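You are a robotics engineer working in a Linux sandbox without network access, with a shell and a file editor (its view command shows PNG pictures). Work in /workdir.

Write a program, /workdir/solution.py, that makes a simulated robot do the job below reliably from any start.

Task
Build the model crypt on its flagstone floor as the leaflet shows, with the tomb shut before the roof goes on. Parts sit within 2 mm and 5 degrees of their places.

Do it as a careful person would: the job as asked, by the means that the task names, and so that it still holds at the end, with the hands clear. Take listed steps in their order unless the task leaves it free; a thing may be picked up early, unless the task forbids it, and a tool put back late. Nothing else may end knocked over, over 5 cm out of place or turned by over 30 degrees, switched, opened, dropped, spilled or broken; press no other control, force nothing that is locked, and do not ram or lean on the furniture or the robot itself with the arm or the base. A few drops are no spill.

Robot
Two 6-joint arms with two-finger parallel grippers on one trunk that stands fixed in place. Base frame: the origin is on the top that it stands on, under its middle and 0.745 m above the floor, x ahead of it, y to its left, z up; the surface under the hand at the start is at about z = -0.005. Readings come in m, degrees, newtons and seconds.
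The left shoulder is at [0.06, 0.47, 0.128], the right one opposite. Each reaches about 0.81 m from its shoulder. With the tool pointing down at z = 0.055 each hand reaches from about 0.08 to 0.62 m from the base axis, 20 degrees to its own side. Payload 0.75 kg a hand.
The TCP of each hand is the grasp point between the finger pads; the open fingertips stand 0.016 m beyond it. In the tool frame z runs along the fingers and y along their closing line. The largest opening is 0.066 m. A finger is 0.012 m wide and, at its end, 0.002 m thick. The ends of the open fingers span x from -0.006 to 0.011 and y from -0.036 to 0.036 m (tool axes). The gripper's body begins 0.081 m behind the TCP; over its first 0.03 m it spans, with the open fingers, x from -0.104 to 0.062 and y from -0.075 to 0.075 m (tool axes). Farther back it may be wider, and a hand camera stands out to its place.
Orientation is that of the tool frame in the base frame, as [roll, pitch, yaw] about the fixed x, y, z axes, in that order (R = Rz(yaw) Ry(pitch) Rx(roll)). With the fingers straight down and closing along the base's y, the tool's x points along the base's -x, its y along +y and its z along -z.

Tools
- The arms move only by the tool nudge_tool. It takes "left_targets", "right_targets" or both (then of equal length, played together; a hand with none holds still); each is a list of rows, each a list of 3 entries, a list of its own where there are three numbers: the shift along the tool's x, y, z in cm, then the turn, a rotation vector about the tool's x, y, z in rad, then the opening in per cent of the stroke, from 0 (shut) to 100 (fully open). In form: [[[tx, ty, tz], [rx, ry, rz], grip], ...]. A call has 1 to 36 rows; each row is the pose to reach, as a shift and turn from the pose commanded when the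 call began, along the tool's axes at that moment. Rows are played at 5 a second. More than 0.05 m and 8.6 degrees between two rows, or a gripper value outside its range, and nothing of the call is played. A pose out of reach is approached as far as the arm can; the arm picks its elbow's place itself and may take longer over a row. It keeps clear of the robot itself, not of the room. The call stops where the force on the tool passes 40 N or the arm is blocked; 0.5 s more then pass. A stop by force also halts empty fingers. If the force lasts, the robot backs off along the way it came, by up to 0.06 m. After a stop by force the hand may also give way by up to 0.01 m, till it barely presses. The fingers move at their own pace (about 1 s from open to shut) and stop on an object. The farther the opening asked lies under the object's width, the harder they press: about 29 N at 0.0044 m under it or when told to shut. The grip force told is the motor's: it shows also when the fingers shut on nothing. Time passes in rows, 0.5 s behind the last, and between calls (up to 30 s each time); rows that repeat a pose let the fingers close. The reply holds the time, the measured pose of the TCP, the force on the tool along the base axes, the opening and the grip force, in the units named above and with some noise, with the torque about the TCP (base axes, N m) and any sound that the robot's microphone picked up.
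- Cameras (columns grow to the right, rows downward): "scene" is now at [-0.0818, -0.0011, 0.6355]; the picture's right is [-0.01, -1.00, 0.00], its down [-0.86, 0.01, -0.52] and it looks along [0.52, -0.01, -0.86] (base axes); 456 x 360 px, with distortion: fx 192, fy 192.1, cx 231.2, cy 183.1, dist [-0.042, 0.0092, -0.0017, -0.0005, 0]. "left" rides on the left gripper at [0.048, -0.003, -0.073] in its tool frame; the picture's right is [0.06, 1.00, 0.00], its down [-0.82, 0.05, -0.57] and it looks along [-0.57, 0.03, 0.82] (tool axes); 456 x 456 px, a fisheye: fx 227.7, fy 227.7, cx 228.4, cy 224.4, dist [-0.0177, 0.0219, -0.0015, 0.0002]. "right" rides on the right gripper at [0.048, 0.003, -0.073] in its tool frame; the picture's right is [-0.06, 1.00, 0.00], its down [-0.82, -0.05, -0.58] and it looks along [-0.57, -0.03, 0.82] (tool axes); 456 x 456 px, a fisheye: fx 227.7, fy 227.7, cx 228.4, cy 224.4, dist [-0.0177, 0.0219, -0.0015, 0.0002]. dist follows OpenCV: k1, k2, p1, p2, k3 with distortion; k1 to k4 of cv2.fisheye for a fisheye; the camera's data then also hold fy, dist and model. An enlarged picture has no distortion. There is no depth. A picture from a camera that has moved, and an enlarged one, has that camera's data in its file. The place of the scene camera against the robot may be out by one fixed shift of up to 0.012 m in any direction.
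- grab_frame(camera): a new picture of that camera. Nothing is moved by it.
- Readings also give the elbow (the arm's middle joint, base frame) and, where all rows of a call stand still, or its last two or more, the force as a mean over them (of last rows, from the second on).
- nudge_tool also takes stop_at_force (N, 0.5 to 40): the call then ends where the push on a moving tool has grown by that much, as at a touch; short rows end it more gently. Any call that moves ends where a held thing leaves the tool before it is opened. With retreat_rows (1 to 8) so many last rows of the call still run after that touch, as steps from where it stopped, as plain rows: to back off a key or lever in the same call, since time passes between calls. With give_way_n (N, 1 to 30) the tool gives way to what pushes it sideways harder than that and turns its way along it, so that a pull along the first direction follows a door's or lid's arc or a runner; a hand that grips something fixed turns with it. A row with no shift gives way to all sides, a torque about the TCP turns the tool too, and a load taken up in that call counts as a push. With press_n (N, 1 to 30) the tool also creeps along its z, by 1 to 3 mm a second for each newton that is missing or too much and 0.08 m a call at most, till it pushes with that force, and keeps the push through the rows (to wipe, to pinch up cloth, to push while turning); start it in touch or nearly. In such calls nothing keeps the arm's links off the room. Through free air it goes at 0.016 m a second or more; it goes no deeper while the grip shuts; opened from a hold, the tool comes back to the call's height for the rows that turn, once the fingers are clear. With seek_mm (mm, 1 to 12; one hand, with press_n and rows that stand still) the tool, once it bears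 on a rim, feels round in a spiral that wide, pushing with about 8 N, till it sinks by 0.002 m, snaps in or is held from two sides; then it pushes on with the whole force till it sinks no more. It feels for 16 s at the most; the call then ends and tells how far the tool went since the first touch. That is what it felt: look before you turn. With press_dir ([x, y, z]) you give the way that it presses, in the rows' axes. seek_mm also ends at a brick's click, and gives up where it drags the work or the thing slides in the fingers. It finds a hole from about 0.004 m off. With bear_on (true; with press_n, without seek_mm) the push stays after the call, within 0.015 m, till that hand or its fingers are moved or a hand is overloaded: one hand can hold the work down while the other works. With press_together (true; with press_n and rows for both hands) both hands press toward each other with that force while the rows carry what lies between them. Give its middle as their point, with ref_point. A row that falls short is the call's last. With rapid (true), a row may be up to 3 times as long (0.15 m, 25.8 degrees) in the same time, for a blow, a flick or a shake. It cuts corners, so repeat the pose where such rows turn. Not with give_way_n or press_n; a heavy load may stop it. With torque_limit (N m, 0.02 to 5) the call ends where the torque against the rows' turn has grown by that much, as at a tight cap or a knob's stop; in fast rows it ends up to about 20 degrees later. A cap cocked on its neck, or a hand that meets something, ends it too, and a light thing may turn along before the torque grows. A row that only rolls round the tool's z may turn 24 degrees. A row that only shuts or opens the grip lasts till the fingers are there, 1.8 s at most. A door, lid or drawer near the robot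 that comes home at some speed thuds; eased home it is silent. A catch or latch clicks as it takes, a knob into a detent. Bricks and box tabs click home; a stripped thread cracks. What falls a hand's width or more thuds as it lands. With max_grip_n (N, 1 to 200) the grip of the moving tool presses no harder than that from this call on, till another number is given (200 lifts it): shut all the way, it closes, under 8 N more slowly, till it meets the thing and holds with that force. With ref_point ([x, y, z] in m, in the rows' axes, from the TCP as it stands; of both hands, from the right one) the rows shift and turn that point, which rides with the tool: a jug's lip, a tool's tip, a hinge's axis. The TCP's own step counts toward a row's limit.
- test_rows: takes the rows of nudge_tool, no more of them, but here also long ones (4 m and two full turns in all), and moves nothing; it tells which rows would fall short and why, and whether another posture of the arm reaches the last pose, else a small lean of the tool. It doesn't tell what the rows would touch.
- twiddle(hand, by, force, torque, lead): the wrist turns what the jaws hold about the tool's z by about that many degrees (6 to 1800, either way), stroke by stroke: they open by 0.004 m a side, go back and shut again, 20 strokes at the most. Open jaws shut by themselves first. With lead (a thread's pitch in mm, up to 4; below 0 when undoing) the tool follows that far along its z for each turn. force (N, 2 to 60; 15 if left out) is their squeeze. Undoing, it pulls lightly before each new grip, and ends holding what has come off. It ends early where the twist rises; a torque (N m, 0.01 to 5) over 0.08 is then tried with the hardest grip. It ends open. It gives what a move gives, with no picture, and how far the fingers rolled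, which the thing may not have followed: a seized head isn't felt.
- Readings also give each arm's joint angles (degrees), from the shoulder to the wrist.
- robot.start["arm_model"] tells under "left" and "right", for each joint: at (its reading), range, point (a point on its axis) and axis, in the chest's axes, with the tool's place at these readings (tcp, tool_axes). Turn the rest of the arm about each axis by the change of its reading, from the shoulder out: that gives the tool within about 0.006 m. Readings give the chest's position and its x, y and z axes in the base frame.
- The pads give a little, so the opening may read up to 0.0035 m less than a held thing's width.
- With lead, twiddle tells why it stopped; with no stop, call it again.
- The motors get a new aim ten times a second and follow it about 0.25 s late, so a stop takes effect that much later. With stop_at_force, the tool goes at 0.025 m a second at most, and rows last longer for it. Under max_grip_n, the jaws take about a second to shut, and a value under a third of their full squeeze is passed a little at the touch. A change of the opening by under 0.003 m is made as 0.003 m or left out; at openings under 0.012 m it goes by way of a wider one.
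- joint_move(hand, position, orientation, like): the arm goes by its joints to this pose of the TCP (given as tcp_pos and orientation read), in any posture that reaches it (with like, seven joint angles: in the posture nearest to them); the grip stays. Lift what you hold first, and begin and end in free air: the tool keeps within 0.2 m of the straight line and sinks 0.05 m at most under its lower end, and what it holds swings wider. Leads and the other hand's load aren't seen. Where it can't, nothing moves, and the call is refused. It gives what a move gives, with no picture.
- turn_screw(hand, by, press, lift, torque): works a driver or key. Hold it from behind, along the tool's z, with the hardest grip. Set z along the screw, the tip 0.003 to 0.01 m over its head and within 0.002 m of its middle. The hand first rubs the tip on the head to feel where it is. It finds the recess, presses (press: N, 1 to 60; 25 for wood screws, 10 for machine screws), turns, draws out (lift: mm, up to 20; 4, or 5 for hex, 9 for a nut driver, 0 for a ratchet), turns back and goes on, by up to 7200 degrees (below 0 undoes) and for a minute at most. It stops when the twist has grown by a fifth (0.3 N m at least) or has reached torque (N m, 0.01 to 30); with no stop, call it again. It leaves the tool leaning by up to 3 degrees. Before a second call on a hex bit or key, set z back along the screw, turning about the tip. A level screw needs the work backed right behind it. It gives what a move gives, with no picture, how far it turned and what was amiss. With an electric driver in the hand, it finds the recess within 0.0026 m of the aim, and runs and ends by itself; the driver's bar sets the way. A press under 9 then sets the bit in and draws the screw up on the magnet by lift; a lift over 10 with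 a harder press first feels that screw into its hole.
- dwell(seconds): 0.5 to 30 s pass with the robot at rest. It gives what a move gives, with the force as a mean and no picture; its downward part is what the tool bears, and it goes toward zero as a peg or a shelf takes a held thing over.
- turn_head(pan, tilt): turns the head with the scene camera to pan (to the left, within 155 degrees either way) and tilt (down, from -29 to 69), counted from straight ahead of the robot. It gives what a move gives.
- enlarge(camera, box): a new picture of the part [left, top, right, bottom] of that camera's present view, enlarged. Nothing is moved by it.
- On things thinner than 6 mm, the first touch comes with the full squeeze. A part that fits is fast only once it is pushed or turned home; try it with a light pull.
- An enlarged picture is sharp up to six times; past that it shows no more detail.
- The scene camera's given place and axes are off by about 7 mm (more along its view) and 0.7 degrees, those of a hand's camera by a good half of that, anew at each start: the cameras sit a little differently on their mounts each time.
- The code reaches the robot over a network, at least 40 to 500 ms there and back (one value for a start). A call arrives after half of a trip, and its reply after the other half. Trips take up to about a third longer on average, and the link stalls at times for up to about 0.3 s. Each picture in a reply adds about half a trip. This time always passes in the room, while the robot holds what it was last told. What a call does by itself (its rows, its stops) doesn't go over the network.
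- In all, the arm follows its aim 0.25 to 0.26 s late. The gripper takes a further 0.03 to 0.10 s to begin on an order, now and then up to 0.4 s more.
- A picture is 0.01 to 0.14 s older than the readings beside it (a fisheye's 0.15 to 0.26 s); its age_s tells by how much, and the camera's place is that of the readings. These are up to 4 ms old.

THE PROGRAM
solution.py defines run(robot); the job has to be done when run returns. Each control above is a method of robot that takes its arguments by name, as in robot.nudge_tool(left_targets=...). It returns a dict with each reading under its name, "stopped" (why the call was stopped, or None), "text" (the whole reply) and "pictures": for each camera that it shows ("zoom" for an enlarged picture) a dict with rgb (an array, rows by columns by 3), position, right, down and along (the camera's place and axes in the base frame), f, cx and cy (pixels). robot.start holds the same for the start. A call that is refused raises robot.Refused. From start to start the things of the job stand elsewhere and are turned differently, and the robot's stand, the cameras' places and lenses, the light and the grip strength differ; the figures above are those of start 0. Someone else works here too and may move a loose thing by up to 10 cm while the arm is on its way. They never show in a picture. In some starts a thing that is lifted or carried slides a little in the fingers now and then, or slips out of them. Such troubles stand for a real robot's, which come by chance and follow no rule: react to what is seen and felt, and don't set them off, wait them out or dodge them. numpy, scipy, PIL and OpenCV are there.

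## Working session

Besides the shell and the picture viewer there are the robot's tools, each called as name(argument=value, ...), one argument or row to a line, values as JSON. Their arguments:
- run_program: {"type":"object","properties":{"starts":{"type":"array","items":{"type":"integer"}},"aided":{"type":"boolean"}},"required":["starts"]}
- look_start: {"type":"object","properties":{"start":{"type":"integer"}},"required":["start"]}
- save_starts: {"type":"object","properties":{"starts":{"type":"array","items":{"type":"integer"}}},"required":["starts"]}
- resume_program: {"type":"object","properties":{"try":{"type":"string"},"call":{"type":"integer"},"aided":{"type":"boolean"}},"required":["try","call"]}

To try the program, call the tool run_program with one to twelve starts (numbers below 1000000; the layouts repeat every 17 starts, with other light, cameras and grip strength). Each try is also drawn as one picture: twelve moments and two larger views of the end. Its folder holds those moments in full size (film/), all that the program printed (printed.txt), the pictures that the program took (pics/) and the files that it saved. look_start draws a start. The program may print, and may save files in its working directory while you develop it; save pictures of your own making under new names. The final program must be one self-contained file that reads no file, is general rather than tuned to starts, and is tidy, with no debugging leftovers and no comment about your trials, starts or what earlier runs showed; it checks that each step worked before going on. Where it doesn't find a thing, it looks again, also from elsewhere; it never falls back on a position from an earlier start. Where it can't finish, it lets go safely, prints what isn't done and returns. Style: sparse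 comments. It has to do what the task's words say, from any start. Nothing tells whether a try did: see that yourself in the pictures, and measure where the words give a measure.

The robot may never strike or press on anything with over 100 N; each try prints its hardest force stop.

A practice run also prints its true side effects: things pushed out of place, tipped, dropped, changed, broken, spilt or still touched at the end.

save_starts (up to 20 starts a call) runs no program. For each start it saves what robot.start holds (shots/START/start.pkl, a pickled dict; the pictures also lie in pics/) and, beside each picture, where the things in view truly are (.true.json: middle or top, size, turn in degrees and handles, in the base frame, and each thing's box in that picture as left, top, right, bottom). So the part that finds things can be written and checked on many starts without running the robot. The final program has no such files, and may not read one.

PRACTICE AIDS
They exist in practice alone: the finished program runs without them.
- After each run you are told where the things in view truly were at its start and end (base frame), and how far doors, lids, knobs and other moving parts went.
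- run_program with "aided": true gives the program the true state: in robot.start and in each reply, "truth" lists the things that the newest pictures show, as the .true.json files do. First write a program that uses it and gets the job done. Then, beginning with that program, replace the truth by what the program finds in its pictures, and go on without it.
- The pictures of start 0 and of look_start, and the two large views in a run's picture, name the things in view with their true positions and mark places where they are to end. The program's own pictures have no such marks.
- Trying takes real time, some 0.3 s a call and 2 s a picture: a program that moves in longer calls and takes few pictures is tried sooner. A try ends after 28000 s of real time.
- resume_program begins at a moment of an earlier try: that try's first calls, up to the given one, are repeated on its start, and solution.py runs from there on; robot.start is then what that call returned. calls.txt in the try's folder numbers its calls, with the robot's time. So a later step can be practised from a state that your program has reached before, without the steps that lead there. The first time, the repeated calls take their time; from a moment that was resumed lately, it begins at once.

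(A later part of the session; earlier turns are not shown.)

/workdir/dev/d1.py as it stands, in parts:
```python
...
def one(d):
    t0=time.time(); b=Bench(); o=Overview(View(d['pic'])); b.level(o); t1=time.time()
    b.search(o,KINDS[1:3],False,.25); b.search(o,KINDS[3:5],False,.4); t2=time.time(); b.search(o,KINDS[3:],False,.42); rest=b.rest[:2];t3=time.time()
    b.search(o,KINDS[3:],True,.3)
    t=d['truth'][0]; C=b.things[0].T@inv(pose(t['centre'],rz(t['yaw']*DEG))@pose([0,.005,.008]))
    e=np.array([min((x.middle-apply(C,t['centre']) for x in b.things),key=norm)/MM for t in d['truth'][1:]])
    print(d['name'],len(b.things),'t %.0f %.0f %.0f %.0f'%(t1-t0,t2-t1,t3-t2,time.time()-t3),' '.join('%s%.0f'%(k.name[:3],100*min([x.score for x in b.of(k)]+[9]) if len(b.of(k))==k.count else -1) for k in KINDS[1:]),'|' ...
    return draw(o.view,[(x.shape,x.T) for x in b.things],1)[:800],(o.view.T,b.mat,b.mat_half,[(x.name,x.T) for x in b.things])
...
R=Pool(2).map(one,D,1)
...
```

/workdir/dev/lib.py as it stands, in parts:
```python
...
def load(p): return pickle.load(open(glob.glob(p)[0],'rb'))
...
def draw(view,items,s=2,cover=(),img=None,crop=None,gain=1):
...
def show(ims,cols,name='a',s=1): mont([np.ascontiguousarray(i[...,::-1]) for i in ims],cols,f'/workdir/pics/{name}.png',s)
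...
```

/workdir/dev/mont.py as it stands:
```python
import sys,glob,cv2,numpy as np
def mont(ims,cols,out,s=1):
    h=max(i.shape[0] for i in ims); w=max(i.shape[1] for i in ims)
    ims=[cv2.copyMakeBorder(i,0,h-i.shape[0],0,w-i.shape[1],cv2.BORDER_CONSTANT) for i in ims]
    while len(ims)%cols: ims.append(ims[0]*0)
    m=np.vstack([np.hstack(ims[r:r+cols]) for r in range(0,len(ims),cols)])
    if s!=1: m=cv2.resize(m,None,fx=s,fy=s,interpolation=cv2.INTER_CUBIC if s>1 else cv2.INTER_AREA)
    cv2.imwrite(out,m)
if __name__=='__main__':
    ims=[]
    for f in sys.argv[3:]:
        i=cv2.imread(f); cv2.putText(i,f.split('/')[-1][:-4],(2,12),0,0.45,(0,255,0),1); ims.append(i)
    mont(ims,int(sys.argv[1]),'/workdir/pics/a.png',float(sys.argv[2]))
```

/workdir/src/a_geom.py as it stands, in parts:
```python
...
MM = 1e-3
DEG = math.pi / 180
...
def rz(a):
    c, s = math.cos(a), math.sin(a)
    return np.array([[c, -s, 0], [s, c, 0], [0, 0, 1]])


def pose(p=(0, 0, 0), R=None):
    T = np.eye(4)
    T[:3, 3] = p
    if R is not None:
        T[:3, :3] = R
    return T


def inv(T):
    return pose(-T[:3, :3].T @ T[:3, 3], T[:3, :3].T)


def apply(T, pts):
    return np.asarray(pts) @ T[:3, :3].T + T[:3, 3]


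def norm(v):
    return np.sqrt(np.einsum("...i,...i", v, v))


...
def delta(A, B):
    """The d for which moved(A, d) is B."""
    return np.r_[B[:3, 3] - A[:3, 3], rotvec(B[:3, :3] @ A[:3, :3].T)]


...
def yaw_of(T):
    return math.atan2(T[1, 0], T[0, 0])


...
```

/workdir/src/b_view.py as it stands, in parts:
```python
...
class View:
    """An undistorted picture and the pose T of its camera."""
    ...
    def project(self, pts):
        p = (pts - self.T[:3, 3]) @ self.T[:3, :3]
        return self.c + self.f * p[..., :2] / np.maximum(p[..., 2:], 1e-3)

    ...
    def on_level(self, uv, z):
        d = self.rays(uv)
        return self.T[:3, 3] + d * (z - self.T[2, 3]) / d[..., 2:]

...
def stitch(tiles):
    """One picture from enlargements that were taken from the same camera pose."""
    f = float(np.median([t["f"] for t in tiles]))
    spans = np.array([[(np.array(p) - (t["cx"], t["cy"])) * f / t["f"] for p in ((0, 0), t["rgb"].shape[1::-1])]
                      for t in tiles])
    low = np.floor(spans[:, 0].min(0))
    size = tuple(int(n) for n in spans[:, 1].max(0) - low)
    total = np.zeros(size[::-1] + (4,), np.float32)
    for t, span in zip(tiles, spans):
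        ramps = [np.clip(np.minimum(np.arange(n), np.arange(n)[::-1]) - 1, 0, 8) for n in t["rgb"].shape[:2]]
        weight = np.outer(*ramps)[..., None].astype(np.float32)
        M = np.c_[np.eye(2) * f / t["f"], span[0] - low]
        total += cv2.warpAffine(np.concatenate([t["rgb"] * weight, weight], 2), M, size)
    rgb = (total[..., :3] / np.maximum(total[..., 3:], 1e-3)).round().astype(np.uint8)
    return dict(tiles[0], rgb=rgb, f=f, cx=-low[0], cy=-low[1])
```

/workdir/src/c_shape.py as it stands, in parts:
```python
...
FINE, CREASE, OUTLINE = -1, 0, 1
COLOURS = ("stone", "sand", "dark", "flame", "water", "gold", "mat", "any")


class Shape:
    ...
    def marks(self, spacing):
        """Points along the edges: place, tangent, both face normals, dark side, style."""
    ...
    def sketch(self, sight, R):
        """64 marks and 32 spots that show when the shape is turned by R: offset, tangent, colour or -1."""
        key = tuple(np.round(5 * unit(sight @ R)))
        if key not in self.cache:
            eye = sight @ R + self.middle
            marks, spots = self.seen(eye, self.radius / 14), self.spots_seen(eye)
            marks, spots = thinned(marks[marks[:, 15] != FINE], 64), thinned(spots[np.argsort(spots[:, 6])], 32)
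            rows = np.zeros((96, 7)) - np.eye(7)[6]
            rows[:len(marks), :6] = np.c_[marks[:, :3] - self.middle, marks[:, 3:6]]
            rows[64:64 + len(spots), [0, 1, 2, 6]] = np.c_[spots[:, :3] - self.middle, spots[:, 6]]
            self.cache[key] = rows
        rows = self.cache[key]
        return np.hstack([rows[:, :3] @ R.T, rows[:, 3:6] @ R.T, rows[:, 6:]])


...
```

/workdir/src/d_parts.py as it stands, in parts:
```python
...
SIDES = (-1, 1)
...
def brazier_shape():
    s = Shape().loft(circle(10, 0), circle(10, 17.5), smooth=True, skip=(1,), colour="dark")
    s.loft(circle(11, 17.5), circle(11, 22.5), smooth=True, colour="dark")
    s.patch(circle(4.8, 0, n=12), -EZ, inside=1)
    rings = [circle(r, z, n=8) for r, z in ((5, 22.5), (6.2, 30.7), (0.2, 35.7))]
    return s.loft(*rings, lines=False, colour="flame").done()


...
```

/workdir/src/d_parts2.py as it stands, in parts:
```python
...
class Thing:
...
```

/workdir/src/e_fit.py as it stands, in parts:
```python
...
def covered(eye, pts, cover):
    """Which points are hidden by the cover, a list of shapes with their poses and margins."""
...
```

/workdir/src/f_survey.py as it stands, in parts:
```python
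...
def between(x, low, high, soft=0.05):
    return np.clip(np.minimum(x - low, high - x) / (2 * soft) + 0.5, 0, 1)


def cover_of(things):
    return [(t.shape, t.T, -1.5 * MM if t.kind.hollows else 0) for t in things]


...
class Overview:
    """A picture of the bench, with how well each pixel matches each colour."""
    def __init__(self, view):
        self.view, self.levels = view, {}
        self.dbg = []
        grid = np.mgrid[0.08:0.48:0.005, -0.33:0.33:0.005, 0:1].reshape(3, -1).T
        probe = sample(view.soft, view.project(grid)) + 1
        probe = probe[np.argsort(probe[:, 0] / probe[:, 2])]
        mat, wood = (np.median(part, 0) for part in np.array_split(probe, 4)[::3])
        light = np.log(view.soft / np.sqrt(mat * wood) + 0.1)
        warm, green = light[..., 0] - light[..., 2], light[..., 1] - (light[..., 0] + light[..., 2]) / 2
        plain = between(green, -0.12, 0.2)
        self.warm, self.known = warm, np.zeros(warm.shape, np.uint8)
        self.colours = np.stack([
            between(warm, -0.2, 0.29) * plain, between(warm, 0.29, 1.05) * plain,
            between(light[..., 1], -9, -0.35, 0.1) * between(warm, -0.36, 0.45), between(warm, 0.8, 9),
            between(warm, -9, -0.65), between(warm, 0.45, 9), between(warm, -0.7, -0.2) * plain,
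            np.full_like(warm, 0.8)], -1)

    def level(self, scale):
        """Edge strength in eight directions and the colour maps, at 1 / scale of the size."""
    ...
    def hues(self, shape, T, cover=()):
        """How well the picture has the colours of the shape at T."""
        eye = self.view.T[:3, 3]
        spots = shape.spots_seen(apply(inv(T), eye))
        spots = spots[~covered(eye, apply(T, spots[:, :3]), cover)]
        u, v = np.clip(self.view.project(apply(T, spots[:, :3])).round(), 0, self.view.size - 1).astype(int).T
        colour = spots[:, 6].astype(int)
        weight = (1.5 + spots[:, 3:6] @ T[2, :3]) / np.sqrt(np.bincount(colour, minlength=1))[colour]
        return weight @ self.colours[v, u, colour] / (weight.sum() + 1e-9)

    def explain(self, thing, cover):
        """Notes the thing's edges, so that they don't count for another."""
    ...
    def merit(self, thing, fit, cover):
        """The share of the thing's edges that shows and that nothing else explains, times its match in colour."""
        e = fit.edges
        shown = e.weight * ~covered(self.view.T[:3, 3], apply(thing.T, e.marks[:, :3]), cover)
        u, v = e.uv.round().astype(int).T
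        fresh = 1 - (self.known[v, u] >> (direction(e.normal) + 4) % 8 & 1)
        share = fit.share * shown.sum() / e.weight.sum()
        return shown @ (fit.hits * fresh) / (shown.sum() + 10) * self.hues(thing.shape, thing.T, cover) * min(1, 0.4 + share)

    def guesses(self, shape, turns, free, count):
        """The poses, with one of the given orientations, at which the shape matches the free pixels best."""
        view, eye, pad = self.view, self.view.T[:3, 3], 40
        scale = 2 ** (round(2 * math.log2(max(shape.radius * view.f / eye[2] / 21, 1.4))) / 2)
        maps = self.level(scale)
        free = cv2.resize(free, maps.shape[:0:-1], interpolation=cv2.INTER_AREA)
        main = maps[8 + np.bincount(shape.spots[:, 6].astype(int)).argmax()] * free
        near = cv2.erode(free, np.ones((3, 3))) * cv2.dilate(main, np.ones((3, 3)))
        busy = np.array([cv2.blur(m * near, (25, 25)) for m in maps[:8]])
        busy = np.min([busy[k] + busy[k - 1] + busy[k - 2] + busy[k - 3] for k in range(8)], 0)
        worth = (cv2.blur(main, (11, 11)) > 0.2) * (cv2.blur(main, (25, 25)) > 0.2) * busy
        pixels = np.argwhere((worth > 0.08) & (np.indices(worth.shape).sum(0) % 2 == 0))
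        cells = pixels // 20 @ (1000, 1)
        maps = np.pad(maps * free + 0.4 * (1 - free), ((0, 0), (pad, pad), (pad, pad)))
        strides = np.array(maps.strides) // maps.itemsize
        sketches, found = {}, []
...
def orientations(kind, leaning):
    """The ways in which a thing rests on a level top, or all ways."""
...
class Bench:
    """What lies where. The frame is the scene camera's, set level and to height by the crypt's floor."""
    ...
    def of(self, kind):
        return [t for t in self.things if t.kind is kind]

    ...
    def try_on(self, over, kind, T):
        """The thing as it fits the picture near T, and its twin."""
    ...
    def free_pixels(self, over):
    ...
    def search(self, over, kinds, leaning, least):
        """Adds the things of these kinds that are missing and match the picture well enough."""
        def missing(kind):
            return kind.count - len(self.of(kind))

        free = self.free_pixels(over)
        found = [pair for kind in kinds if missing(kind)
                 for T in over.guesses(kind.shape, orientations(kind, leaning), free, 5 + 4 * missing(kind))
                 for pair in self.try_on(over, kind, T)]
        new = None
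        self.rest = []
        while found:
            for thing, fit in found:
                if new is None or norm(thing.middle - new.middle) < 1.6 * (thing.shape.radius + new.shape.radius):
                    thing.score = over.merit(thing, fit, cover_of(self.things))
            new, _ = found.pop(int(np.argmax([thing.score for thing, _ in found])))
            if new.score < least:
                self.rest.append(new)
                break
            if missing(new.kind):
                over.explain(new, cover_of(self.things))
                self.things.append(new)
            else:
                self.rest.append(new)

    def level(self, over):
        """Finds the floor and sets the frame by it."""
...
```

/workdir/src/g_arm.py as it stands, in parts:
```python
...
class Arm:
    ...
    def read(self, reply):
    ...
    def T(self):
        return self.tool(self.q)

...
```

```bash
cd /workdir && python3 - <<'E'
import re
p='src/c_shape.py'; s=open(p).read()
s=s.replace('''COLOURS = ("stone", "sand", "dark", "flame", "water", "gold", "mat", "any")
''','''COLOURS = ("stone", "sand", "dark", "flame", "water", "gold", "mat", "any", "shaded stone", "shaded sand")


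def shaded(colour, normal):
    """Stone and sand look darker and warmer on faces that don't look up."""
    return (colour + 8 * np.isin(colour, (0, 1)) * (normal[:, 2] < 0.6)).astype(int)
''')
s=s.replace('''            rows[64:64 + len(spots), [0, 1, 2, 6]] = np.c_[spots[:, :3] - self.middle, spots[:, 6]]
''','''            rows[64:64 + len(spots)] = np.c_[spots[:, :3] - self.middle, spots[:, 3:]]
''')
s=s.replace('''        return np.hstack([rows[:, :3] @ R.T, rows[:, 3:6] @ R.T, rows[:, 6:]])''','''        ways = rows[:, 3:6] @ R.T
        return np.c_[rows[:, :3] @ R.T, ways * (rows[:, 6:] < 0), shaded(rows[:, 6], ways)]''')
open(p,'w').write(s)
p='src/f_survey.py'; s=open(p).read()
s=s.replace('''            between(warm, -0.2, 0.29) * plain, between(warm, 0.29, 1.05) * plain,
''','''            between(warm, -0.15, 0.22) * plain * lit, between(warm, 0.19, 0.9) * plain * lit,
''')
s=s.replace('''            np.full_like(warm, 0.8)], -1)''','''            np.full_like(warm, 0.8), between(warm, -0.2, 0.85) * plain * dim, between(warm, 0.22, 1.1) * plain * dim], -1)''')
s=s.replace('''        plain = between(green, -0.12, 0.2)
''','''        plain, lit, dim = between(green, -0.12, 0.2), between(light[..., 1], -0.3, 9, 0.1), between(light[..., 1], -9, 0.3, 0.1)
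''')
s=s.replace('''        colour = spots[:, 6].astype(int)
''','''        colour = shaded(spots[:, 6], spots[:, 3:6] @ T[:3, :3].T)
''')
s=s.replace('''        shown = e.weight * ~covered(self.view.T[:3, 3], apply(thing.T, e.marks[:, :3]), cover)
''','''        weight = e.weight * np.where(e.marks[:, 15] == FINE, 0.2, 1)
        shown = weight * ~covered(self.view.T[:3, 3], apply(thing.T, e.marks[:, :3]), cover)
''').replace("shown.sum() / e.weight.sum()","shown.sum() / weight.sum()")
open(p,'w').write(s)
p='dev/d1.py'; s=open(p).read()
s=s.replace("b.search(o,KINDS[1:3],False,.25); b.search(o,KINDS[3:5],False,.4); t2=time.time(); b.search(o,KINDS[3:],False,.42); rest=b.rest[:2];t3=time.time()\n    b.search(o,KINDS[3:],True,.3)",
"b.search(o,(WALL,ROOF),False,.35); b.search(o,KINDS[1:3],False,.3); t2=time.time(); b.search(o,KINDS[3:],False,.45); b.search(o,KINDS[3:],False,.42);rest=b.rest[:2];t3=time.time()\n    b.search(o,KINDS[3:],True,.35)")
open(p,'w').write(s)
E
cd dev; rm -f ../pics/a.png; timeout 500 python3 d1.py
```

```text
103 20 t 1 3 8 4 pil68 wal46 roo60 wal-1 bat51 tom59 lid59 wel63 bra46 pil-1 | [('wall', 0.27)] [56.4 68.  25.8] 
102 16 t 1 3 10 5 pil71 wal41 roo63 wal-1 bat51 tom58 lid62 wel61 bra-1 pil-1 | [('pill', 0.23)] [ 54.5 139.6  25.6] 
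104 22 t 1 3 8 4 pil73 wal31 roo63 wal-1 bat47 tom60 lid58 wel65 bra49 pil-1 | [('pill', 0.23)] [106.2  18.9  25.1] 
105 22 t 1 3 8 4 pil74 wal39 roo63 wal-1 bat50 tom60 lid62 wel64 bra51 pil-1 | [('wall', 0.21)] [104.   52.8  25.7] 
106 23 t 1 3 7 2 pil79 wal34 roo65 wal-1 bat44 tom57 lid60 wel62 bra44 pil55 | [('batt', 0.34)] [60.4 58.7 24.1] 
107 17 t 1 3 9 4 pil68 wal42 roo61 wal-1 bat56 tom57 lid62 wel62 bra-1 pil-1 | [('braz', 0.34)] [54.2 54.8 25.5] 
108 20 t 1 3 7 3 pil74 wal37 roo63 wal-1 bat56 tom60 lid60 wel60 bra41 pil49 | [('braz', 0.41)] [56.4  4.9 25.6] 
109 20 t 1 3 8 2 pil80 wal47 roo65 wal-1 bat51 tom61 lid63 wel68 bra43 pil50 | [('wall', 0.21)] [51.3  4.2 25.6] 
110 20 t 1 3 7 2 pil69 wal39 roo61 wal-1 bat50 tom61 lid61 wel58 bra47 pil52 | [('wall', 0.16)] [105.4   6.4  25.7] 
111 20 t 1 3 7 2 pil59 wal32 roo62 wal-1 bat56 tom56 lid57 wel63 bra43 pil54 | [('wall', 0.21)] [56.   6.1 25.7] 
112 19 t 1 3 8 4 pil80 wal41 roo64 wal-1 bat57 tom60 lid65 wel62 bra53 pil-1 | [('pill', 0.27)] [ 88.6 136.8  33.5] 
113 18 t 1 3 8 4 pil72 wal30 roo65 wal-1 bat-1 tom56 lid62 wel68 bra50 pil56 | [('batt', 0.33)] [108.6 118.3  25.7] 
114 18 t 1 3 9 4 pil69 wal42 roo60 wal-1 bat51 tom55 lid57 wel62 bra45 pil-1 | [('wall', 0.22)] [50.5 30.5 25.7] 
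115 16 t 1 3 9 4 pil55 wal43 roo65 wal-1 bat44 tom55 lid64 wel70 bra-1 pil52 | [('batt', 0.43), ('batt', 0.39)] [51.6  2.1 25.6] 
116 20 t 1 3 7 2 pil79 wal40 roo66 wal-1 bat50 tom58 lid62 wel63 bra45 pil53 | [('wall', 0.19)] [51.2 43.5 25.4] 
117 16 t 1 3 10 7 pil79 wal41 roo65 wal-1 bat-1 tom59 lid62 wel69 bra-1 pil-1 | [('batt', 0.3)] [71.  17.9 25.5] 
118 21 t 1 3 9 5 pil66 wal39 roo61 wal42 bat52 tom57 lid59 wel62 bra39 pil-1 | [('braz', 0.39)] [105.4  93.4  26.1] 
21 20 t 1 3 8 2 pil78 wal38 roo64 wal-1 bat53 tom58 lid60 wel60 bra44 pil57 | [('braz', 0.22)] [60.4 58.5 25.7] 
20 22 t 1 3 8 5 pil74 wal34 roo58 wal-1 bat41 tom60 lid59 wel64 bra47 pil-1 | [('batt', 0.41)] [56.8 53.2 25.7] 
27 22 t 1 3 7 2 pil78 wal46 roo62 wal-1 bat53 tom56 lid62 wel62 bra48 pil53 | [('wall', 0.1)] [50.7  4.2 25.6] 
30 19 t 1 3 8 3 pil55 wal45 roo62 wal-1 bat48 tom57 lid58 wel64 bra-1 pil51 | [('braz', 0.4)] [51.6  3.6 25.7] 
31 17 t 1 3 8 3 pil79 wal41 roo65 wal-1 bat42 tom59 lid64 wel63 bra-1 pil51 | [('batt', 0.42)] [51.4 44.7 25.4] 
```

```bash
cd /workdir/dev && cat > t3.py <<'E'
from lib import *
D=[d for d in load('ov.pkl') if d['name'] in sys.argv[2:]]
for d in D:
    b=Bench(); o=Overview(View(d['pic'])); b.level(o); view=o.view
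    t=d['truth'][0]; C=b.things[0].T@inv(pose(t['centre'],rz(t['yaw']*DEG))@pose([0,.005,.008]))
    k={'wall':WALL,'pillar':PILLAR}[sys.argv[1]]
    G=o.guesses(k.shape,orientations(k,False),b.free_pixels(o),29)
    for t in d['truth'][1:]:
        if sys.argv[1] not in t['name'] or t['tilt']>5: continue
        T=C@pose(t['centre'],rz(t['yaw']*DEG))@pose(-k.shape.middle)
        r=b.try_on(o,k,T)
        dd=[norm(view.project(apply(g,k.shape.middle))-view.project(apply(T,k.shape.middle)))+100*(g[2,2]<.9) for g in G]
        print([('%.2f %.2f %.2f'%(f.score,o.hues(k.shape,x.T),o.merit(x,f,cover_of(b.things))),delta(T,x.T)/U) for x,f in r[:1]],np.argmin(dd),min(dd))
    show([draw(view,[(k.shape,g) for g in G],1)[:800]],1)
E
rm -f ../pics/a.png; timeout 300 python3 t3.py wall 102
```

```text
[('0.44 0.95 0.46', array([ 0.72,  2.21, -5.34, -0.85,  3.11,  0.22]))] 5 13.51296290025176
[('0.47 0.99 0.50', array([ 5.46, -1.51, -5.81,  0.19,  0.97,  0.15]))] 22 26.443869655428532
[('0.52 1.00 0.56', array([ 4.58,  3.35, -5.35,  0.98, -2.24,  1.13]))] 20 34.32955726629094
[('0.45 1.00 0.50', array([ 4.53, -2.38, -5.79,  0.19,  1.17,  0.35]))] 22 99.63816585302072
[('0.46 0.98 0.50', array([ 2.97,  2.98, -5.74,  0.4 , -0.74,  0.82]))] 20 45.95219946972901
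[('0.43 0.90 0.43', array([ 4.56, -2.53, -5.82,  0.16,  1.04,  0.2 ]))] 22 183.87649488065364
```

View /workdir/pics/a.png

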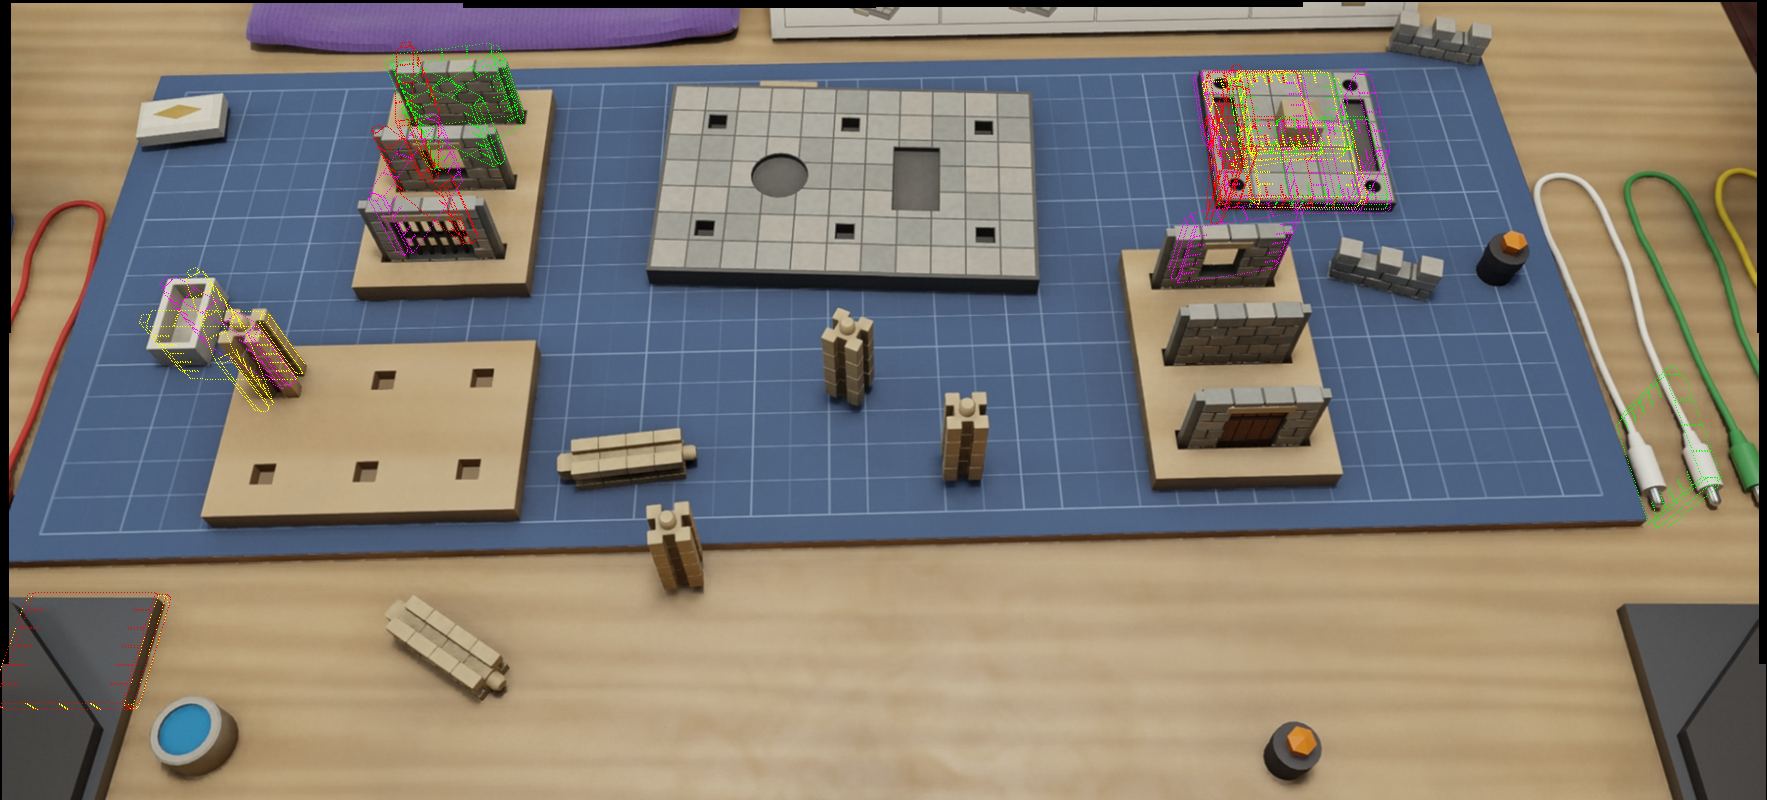

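```bash
cd /workdir && python3 - <<'E'
p='src/f_survey.py'; s=open(p).read()
s=s.replace('''        main = maps[8 + np.bincount(shape.spots[:, 6].astype(int)).argmax()] * free
''','''        main = maps[8 + shaded(np.bincount(shape.spots[:, 6].astype(int)).argmax(), UP)].max(0) * free
''')
open(p,'w').write(s)
E
cd dev; rm -f ../pics/a.png; timeout 300 python3 t3.py wall 102 105;  timeout 500 python3 d1.py
```

```text
[('0.44 0.95 0.46', array([ 0.72,  2.21, -5.34, -0.85,  3.11,  0.22]))] 3 3.776315358704161
[('0.47 0.99 0.50', array([ 5.46, -1.51, -5.81,  0.19,  0.97,  0.15]))] 27 2.4047829933018634
[('0.52 1.00 0.56', array([ 4.58,  3.35, -5.35,  0.98, -2.24,  1.13]))] 0 1.5941695606124224
[('0.45 1.00 0.50', array([ 4.53, -2.38, -5.79,  0.19,  1.17,  0.35]))] 2 3.805470161454409
[('0.46 0.98 0.50', array([ 2.97,  2.98, -5.74,  0.4 , -0.74,  0.82]))] 8 9.748529373289902
[('0.43 0.90 0.43', array([ 4.56, -2.53, -5.82,  0.16,  1.04,  0.2 ]))] 6 7.2728364948304565
[('0.48 0.94 0.50', array([ 5.16,  1.48, -5.6 , -0.56,  2.03, -0.36]))] 2 3.38079942272695
[('0.47 0.99 0.50', array([ 3.28, -2.03, -5.6 , -0.52, -1.13, -0.65]))] 0 3.623131118396515
[('0.45 0.98 0.48', array([ 5.8 ,  2.95, -5.94,  0.07,  0.19, -0.35]))] 18 3.7475865670865947
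[('0.47 1.00 0.54', array([ 5.61, -2.63, -4.36, -2.19, -4.76, -1.45]))] 3 3.3853477411454267
[('0.45 0.98 0.47', array([ 4.15,  2.15, -5.67, -0.51,  1.31, -0.44]))] 4 6.180789835401462
[('0.45 0.92 0.44', array([ 2.74, -1.45, -5.64, -0.51, -0.91, -0.69]))] 5 1.9682878120434883
102 23 t 1 3 7 0 pil71 wal37 roo63 wal44 bat51 tom58 lid62 wel61 bra-1 pil51 | [] [8.1 3.5 5.9] 
103 24 t 1 3 8 0 pil68 wal35 roo61 wal43 bat51 tom59 lid59 wel63 bra43 pil53 | [('braz', 0.2)] [6.4 3.6 5.8] 
105 22 t 1 3 6 0 pil74 wal-1 roo63 wal44 bat47 tom60 lid62 wel64 bra51 pil53 | [] [7.5 3.9 5.8] 
104 23 t 1 3 8 2 pil73 wal31 roo63 wal48 bat47 tom60 lid58 wel65 bra50 pil-1 | [('pill', 0.23)] [19.3 18.9 25.1] 
106 24 t 1 3 7 0 pil79 wal33 roo65 wal40 bat53 tom57 lid60 wel64 bra44 pil55 | [('braz', 0.17)] [6.6 3.1 5.9] 
107 23 t 1 3 8 0 pil68 wal39 roo61 wal44 bat56 tom57 lid62 wel62 bra-1 pil50 | [('braz', 0.34)] [7.7 2.8 6. ] 
108 24 t 1 3 8 1 pil74 wal37 roo63 wal44 bat56 tom60 lid60 wel61 bra41 pil49 | [('braz', 0.41)] [7.6 3.9 5.9] 
109 24 t 1 3 7 0 pil80 wal35 roo65 wal50 bat51 tom61 lid63 wel68 bra43 pil50 | [('braz', 0.06)] [6.3 3.2 6. ] 
110 23 t 1 3 7 0 pil69 wal-1 roo61 wal43 bat50 tom61 lid60 wel58 bra47 pil52 | [] [7.6 3.1 5.9] 
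111 24 t 1 3 8 0 pil59 wal32 roo62 wal45 bat56 tom57 lid57 wel63 bra42 pil54 | [('braz', 0.18)] [5.  3.5 5.9] 
112 24 t 1 4 7 0 pil80 wal41 roo64 wal50 bat57 tom60 lid65 wel62 bra53 pil55 | [] [6.5 3.2 5.9] 
113 23 t 1 3 7 2 pil72 wal30 roo65 wal43 bat-1 tom56 lid62 wel68 bra52 pil56 | [('batt', 0.26)] [7.5 2.5 5.9] 
114 24 t 1 3 8 0 pil69 wal41 roo60 wal40 bat51 tom55 lid57 wel62 bra45 pil53 | [('braz', 0.18)] [6.1 2.6 5.9] 
115 21 t 1 4 8 1 pil55 wal-1 roo65 wal44 bat42 tom55 lid64 wel70 bra-1 pil52 | [('batt', 0.37)] [6.5 3.7 7.6] 
116 24 t 1 3 7 0 pil79 wal39 roo66 wal45 bat50 tom58 lid62 wel63 bra45 pil53 | [] [ 9.7  5.2 10.5] 
117 22 t 1 4 8 2 pil79 wal35 roo65 wal44 bat-1 tom59 lid62 wel69 bra-1 pil56 | [('batt', 0.32)] [7.4 3.4 6. ] 
118 24 t 1 3 8 1 pil66 wal39 roo62 wal40 bat52 tom57 lid59 wel62 bra39 pil49 | [('braz', 0.39)] [6.5 3.7 6. ] 
20 24 t 1 3 8 2 pil74 wal34 roo58 wal48 bat40 tom60 lid59 wel66 bra46 pil48 | [('batt', 0.41)] [7.4 4.  5.8] 
21 24 t 1 3 8 0 pil78 wal31 roo64 wal45 bat53 tom58 lid60 wel62 bra44 pil57 | [('braz', 0.21)] [6.2 2.8 6. ] 
27 24 t 1 3 8 0 pil78 wal40 roo62 wal39 bat53 tom56 lid62 wel60 bra48 pil54 | [] [5.8 4.3 5.9] 
30 22 t 1 3 9 1 pil55 wal38 roo62 wal42 bat47 tom57 lid58 wel63 bra-1 pil51 | [('braz', 0.4)] [7.5 3.3 5.9] 
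31 22 t 1 4 8 0 pil79 wal-1 roo65 wal44 bat50 tom58 lid64 wel63 bra-1 pil55 | [('braz', 0.1)] [7.4 2.6 5.9] 
```

```bash
cd /workdir && sed -i 's/s.loft(circle(11, 17.5), circle(11, 22.5), smooth=True, colour="dark")/s.loft(circle(11, 17.5), circle(11, 22.5), smooth=True, skip=(0,), colour="dark")/' src/d_parts.py; cd dev; rm -f ../pics/a.png; timeout 500 python3 d1.py 113 31 && python3 -c "
import cv2;i=cv2.imread('../pics/a.png');cv2.imwrite('../pics/a.png',cv2.resize(i,None,fx=.9,fy=.9,interpolation=cv2.INTER_AREA))"
```

```text
31 22 t 1 4 8 0 pil79 wal-1 roo65 wal44 bat50 tom59 lid64 wel63 bra-1 pil55 | [('braz', 0.12)] [7.4 2.6 5.9] [22, 196, 77, 38, 75, 178, 287, 287, 287, 287, 61, 178, 31, 31]
113 24 t 1 4 8 1 pil72 wal30 roo65 wal43 bat36 tom56 lid62 wel71 bra60 pil56 | [('batt', 0.26)] [7.5 2.5 5.9] [23, 188, 72, 37, 37, 155, 268, 268, 268, 40, 168, 140, 140]
```

View /workdir/pics/a.png

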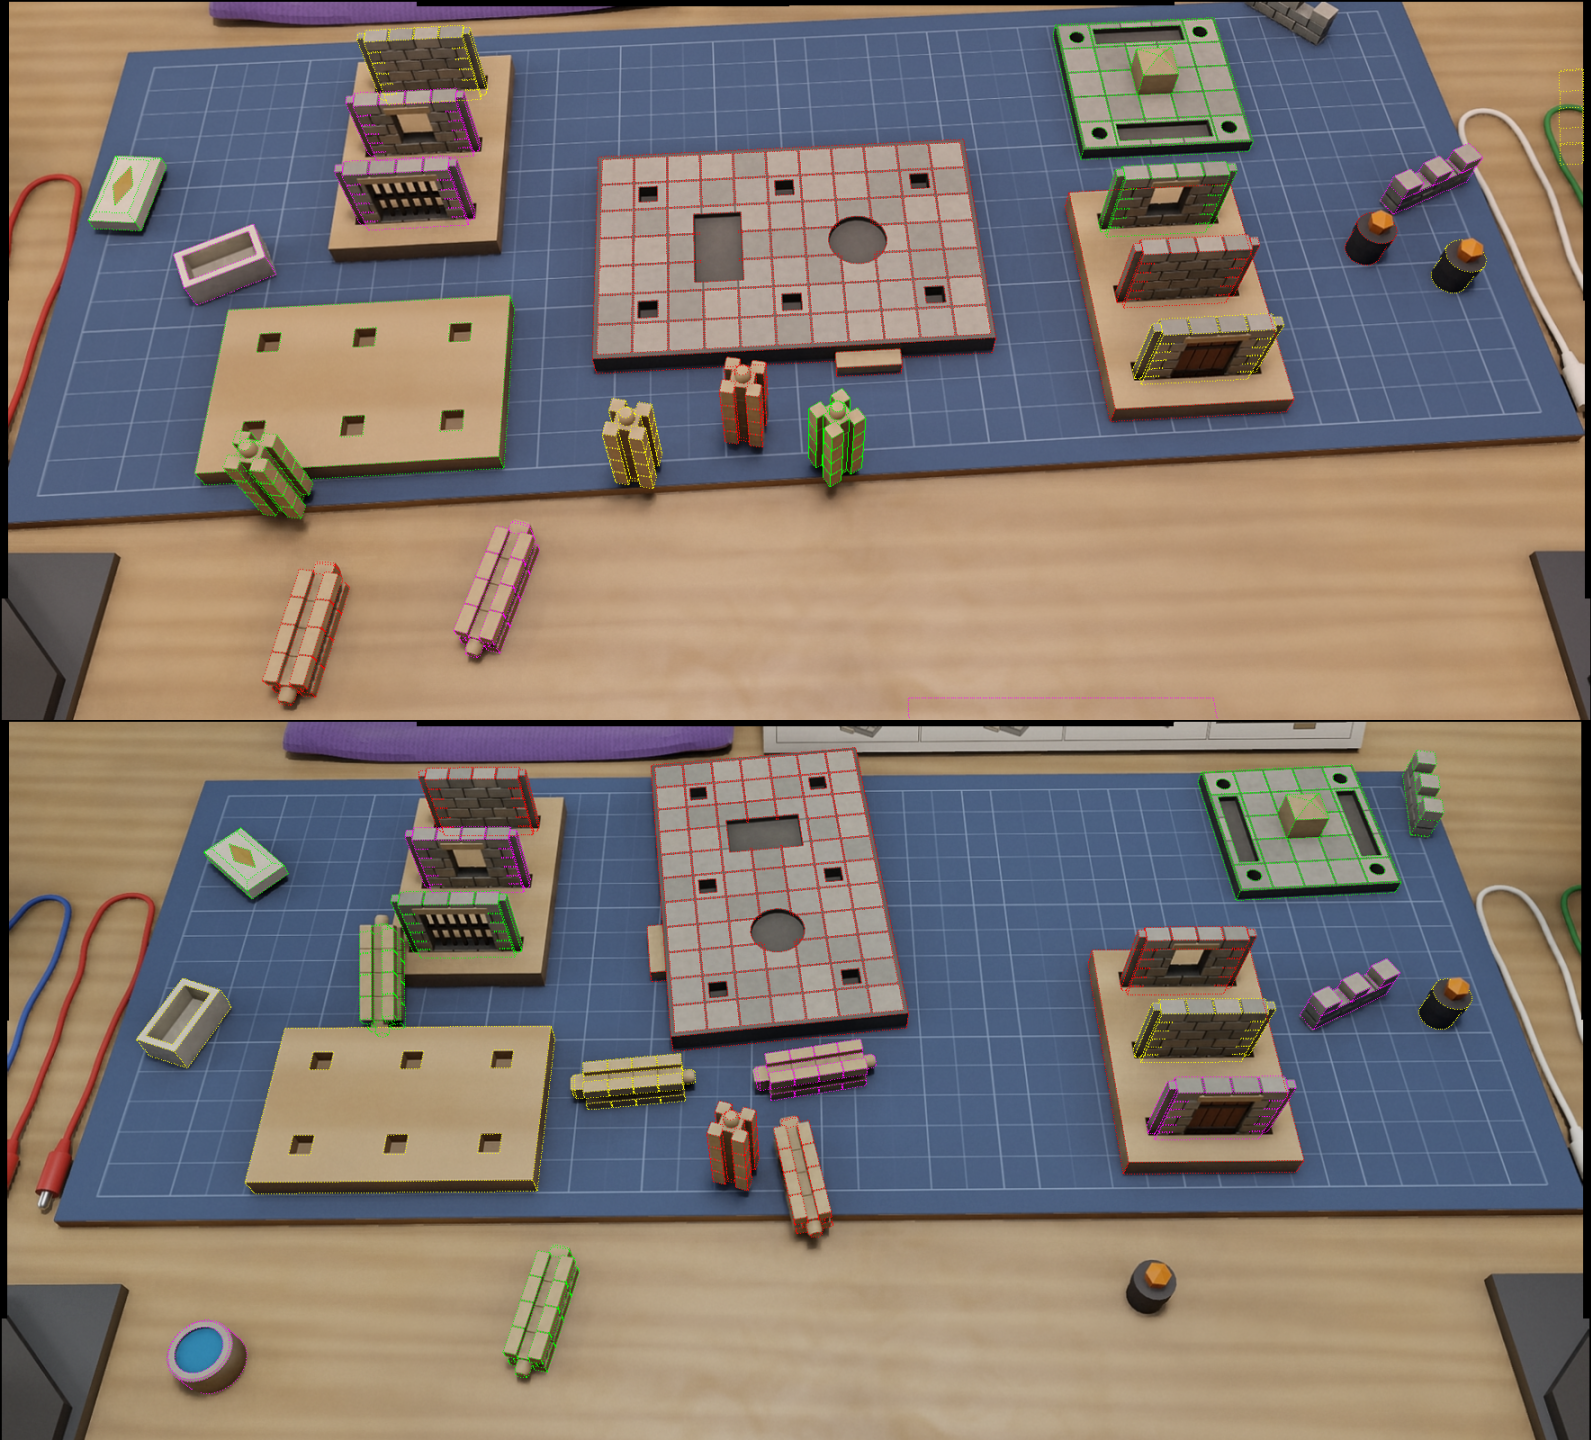

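```bash
cd /workdir/dev && cat > t3.py <<'E'
from lib import *
det=load('det.pkl')
for d in load('ov.pkl')[:12]+load('ov.pkl')[-1:]:
    b=Bench(); o=Overview(View(d['pic'])); b.level(o); view=o.view
    K={k.name:k for k in KINDS}
    th=[Thing(K[n],T) for n,T in det[d['name']][3]]
    walls=[t for t in th if t.kind is WALL]
    for w in walls: o.explain(w,cover_of(b.things)); b.things.append(w)
    out=[]
    for side in SIDES:
        W=[w for w in walls if w.T[1,3]*side>0]; W.sort(key=lambda w:w.T[0,3])
        for x,f in b.try_on(o,WALL_RACK,pose(W[1].T[:3,3],rz(yaw_of(W[1].T)))): out.append('%.2f %.2f %.2f %.2f'%(f.score,f.share,o.hues(x.shape,x.T,cover_of(b.things)),o.merit(x,f,cover_of(b.things))))
    B=[t.T for t in th if t.kind is BRAZIER]
    if d['name']=='31': B.append(pose(view.on_level([1148/.9,(1293-720)/.9],0)))
    for T in B:
        for x,f in b.try_on(o,BRAZIER,T): out.append('B %.2f %.2f %.2f'%(f.score,o.hues(x.shape,x.T,cover_of(b.things)),o.merit(x,f,cover_of(b.things))))
    print(d['name'],out)
E
timeout 300 python3 t3.py
```

```text
102 ['0.77 0.88 0.88 0.66', '0.83 0.86 0.92 0.74', 'B 0.78 0.91 0.58']
103 ['0.81 0.88 0.81 0.63', '0.83 0.85 0.90 0.72', 'B 0.77 0.92 0.57', 'B 0.73 0.85 0.50']
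104 ['0.81 0.85 0.81 0.63', '0.84 0.88 0.85 0.67', 'B 0.78 0.93 0.59', 'B 0.78 0.91 0.57']
105 ['0.73 0.86 0.68 0.48', '0.81 0.89 0.88 0.68', 'B 0.79 0.97 0.62', 'B 0.76 0.92 0.57']
106 ['0.78 0.86 0.88 0.66', '0.82 0.88 0.93 0.73', 'B 0.78 0.93 0.59', 'B 0.82 0.78 0.52']
107 ['0.77 0.87 0.96 0.71', '0.85 0.87 0.93 0.75', 'B 0.77 0.92 0.58']
108 ['0.80 0.86 0.83 0.64', '0.84 0.87 0.89 0.71', 'B 0.77 0.94 0.59', 'B 0.71 0.85 0.48']
109 ['0.80 0.88 0.90 0.70', '0.85 0.85 0.90 0.74', 'B 0.78 0.94 0.59', 'B 0.62 0.92 0.49']
110 ['0.77 0.88 0.94 0.69', '0.84 0.85 0.91 0.73', 'B 0.80 0.92 0.60', 'B 0.77 0.88 0.55']
111 ['0.80 0.90 0.84 0.63', '0.84 0.85 0.87 0.70', 'B 0.78 0.93 0.58', 'B 0.85 0.73 0.49']
112 ['0.79 0.86 0.86 0.65', '0.84 0.88 0.93 0.74', 'B 0.79 0.99 0.64', 'B 0.79 0.94 0.60']
113 ['0.77 0.86 0.98 0.74', '0.84 0.87 0.88 0.71', 'B 0.79 0.95 0.61', 'B 0.78 0.95 0.60']
31 ['0.77 0.86 0.98 0.74', '0.76 0.87 0.83 0.61', 'B 0.77 0.94 0.59', 'B 0.83 0.72 0.53']
```

```bash
cd /workdir && python3 - <<'E'
p='src/f_survey.py'; s=open(p).read()
s=s.replace("between(warm, -0.36, 0.45)","between(warm, -0.36, 0.8)")
s=s.replace('''        found = [pair for kind in kinds if missing(kind)
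                 for T in over.guesses(kind.shape, orientations(kind, leaning), free, 5 + 4 * missing(kind))
                 for pair in self.try_on(over, kind, T)]
''','''
        def guesses(kind):
            if kind is WALL_RACK:
                return [pose(w.T[:3, 3], rz(yaw_of(w.T))) @ pose((0, y * MM, 0))
                        for w in self.of(WALL) for _, y in RACK_SLOTS]
            return over.guesses(kind.shape, orientations(kind, leaning), free, 6 + 5 * missing(kind))

        found = [pair for kind in kinds if missing(kind) for T in guesses(kind) for pair in self.try_on(over, kind, T)]
''')
open(p,'w').write(s)
p='src/b_view.py'; s=open(p).read()
s=s.replace('''    rgb = (total[..., :3] / np.maximum(total[..., 3:], 1e-3)).round().astype(np.uint8)
''','''    for reach, weight in ((5, 1e-2), (15, 1e-4), (61, 1e-6)):
        total += weight * cv2.GaussianBlur(total, (reach, reach), 0)
    total += 1e-8 * total.mean((0, 1))
    rgb = (total[..., :3] / total[..., 3:]).round().astype(np.uint8)
''')
open(p,'w').write(s)
E
cd dev; cat > mkov.py <<'E'
from lib import *
D=load('ov.pkl')
for d in D:
    o=load(sorted(glob.glob('/workdir/runs/0[01][018]_start%s/o.pkl'%d['name']))[0]); d['pic']=stitch(o['tiles']+o.get('leaf',[]))
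pickle.dump(D,open('ov.pkl','wb'))
E
python3 mkov.py; sed -i 's/,1)\[:800\]/,1)[-1100:-200]/; s/KINDS\[1:3\],False,.3)/KINDS[1:3],False,.4)/' d1.py;  timeout 500 python3 d1.py
```

```text
102 24 t 1 4 8 0 pil71 wal63 roo63 wal45 bat51 tom58 lid62 wel61 bra56 pil51 | [] [8.1 3.5 5.9] 
103 24 t 1 4 9 0 pil67 wal57 roo61 wal35 bat52 tom59 lid59 wel63 bra50 pil52 | [] [43.5  4.   5.9] 
105 24 t 1 4 8 0 pil74 wal64 roo63 wal46 bat47 tom60 lid62 wel66 bra58 pil53 | [] [7.5 3.9 5.8] 
104 23 t 1 4 11 2 pil73 wal63 roo63 wal48 bat43 tom60 lid57 wel65 bra57 pil-1 | [('batt', 0.36)] [19.4 18.9 25.1] 
106 24 t 1 3 8 0 pil79 wal52 roo65 wal38 bat53 tom57 lid61 wel62 bra60 pil54 | [] [ 7.2  3.5 25.6] 
107 24 t 1 4 8 1 pil68 wal68 roo61 wal44 bat56 tom57 lid62 wel61 bra41 pil50 | [('braz', 0.41)] [7.7 2.8 5.9] 
108 24 t 1 3 7 0 pil74 wal64 roo63 wal43 bat56 tom60 lid60 wel60 bra51 pil49 | [] [7.6 3.9 5.9] 
109 24 t 1 3 7 0 pil80 wal68 roo65 wal50 bat51 tom61 lid63 wel70 bra49 pil50 | [] [6.4 3.2 5.9] 
110 24 t 1 3 7 0 pil69 wal66 roo61 wal45 bat50 tom61 lid61 wel59 bra55 pil52 | [] [8.2 4.2 5.8] 
111 24 t 1 3 7 0 pil59 wal61 roo62 wal46 bat56 tom57 lid58 wel63 bra54 pil54 | [] [6.4 3.5 5.9] 
112 24 t 1 3 8 0 pil80 wal66 roo65 wal50 bat43 tom60 lid65 wel62 bra63 pil55 | [('batt', 0.4)] [6.5 3.2 5.9] 
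113 24 t 1 3 6 0 pil72 wal71 roo66 wal46 bat56 tom56 lid63 wel69 bra57 pil56 | [] [6.7 2.5 5.9] 
114 24 t 1 3 8 0 pil69 wal63 roo60 wal44 bat51 tom55 lid56 wel65 bra56 pil54 | [] [6.4 2.6 5.8] 
115 22 t 1 4 8 0 pil55 wal65 roo64 wal44 bat47 tom55 lid63 wel63 bra-1 pil52 | [('braz', 0.21)] [6.3 3.7 5.9] 
116 24 t 1 3 8 0 pil79 wal61 roo66 wal45 bat50 tom58 lid62 wel63 bra61 pil51 | [] [7.6 3.  6. ] 
117 22 t 1 4 9 2 pil79 wal68 roo65 wal43 bat-1 tom59 lid62 wel69 bra-1 pil55 | [('batt', 0.37)] [7.4 3.6 6. ] 
118 24 t 1 4 8 0 pil66 wal57 roo61 wal36 bat52 tom57 lid60 wel62 bra51 pil49 | [] [43.5  3.8  5.8] 
20 24 t 1 3 9 2 pil74 wal62 roo58 wal47 bat41 tom60 lid58 wel66 bra54 pil48 | [('batt', 0.41)] [7.4 4.  5.8] 
21 24 t 1 4 8 0 pil78 wal62 roo64 wal48 bat53 tom58 lid60 wel62 bra56 pil57 | [] [7.4 3.4 5.7] 
27 24 t 1 4 7 0 pil78 wal63 roo62 wal39 bat53 tom56 lid62 wel60 bra60 pil53 | [] [5.8 4.2 5.9] 
30 24 t 1 3 7 0 pil55 wal61 roo62 wal42 bat48 tom57 lid58 wel63 bra44 pil50 | [('braz', 0.16)] [7.5 3.6 5.8] 
31 24 t 1 3 6 0 pil79 wal53 roo65 wal44 bat50 tom58 lid64 wel65 bra59 pil51 | [] [7.4 2.7 5.9] 
```

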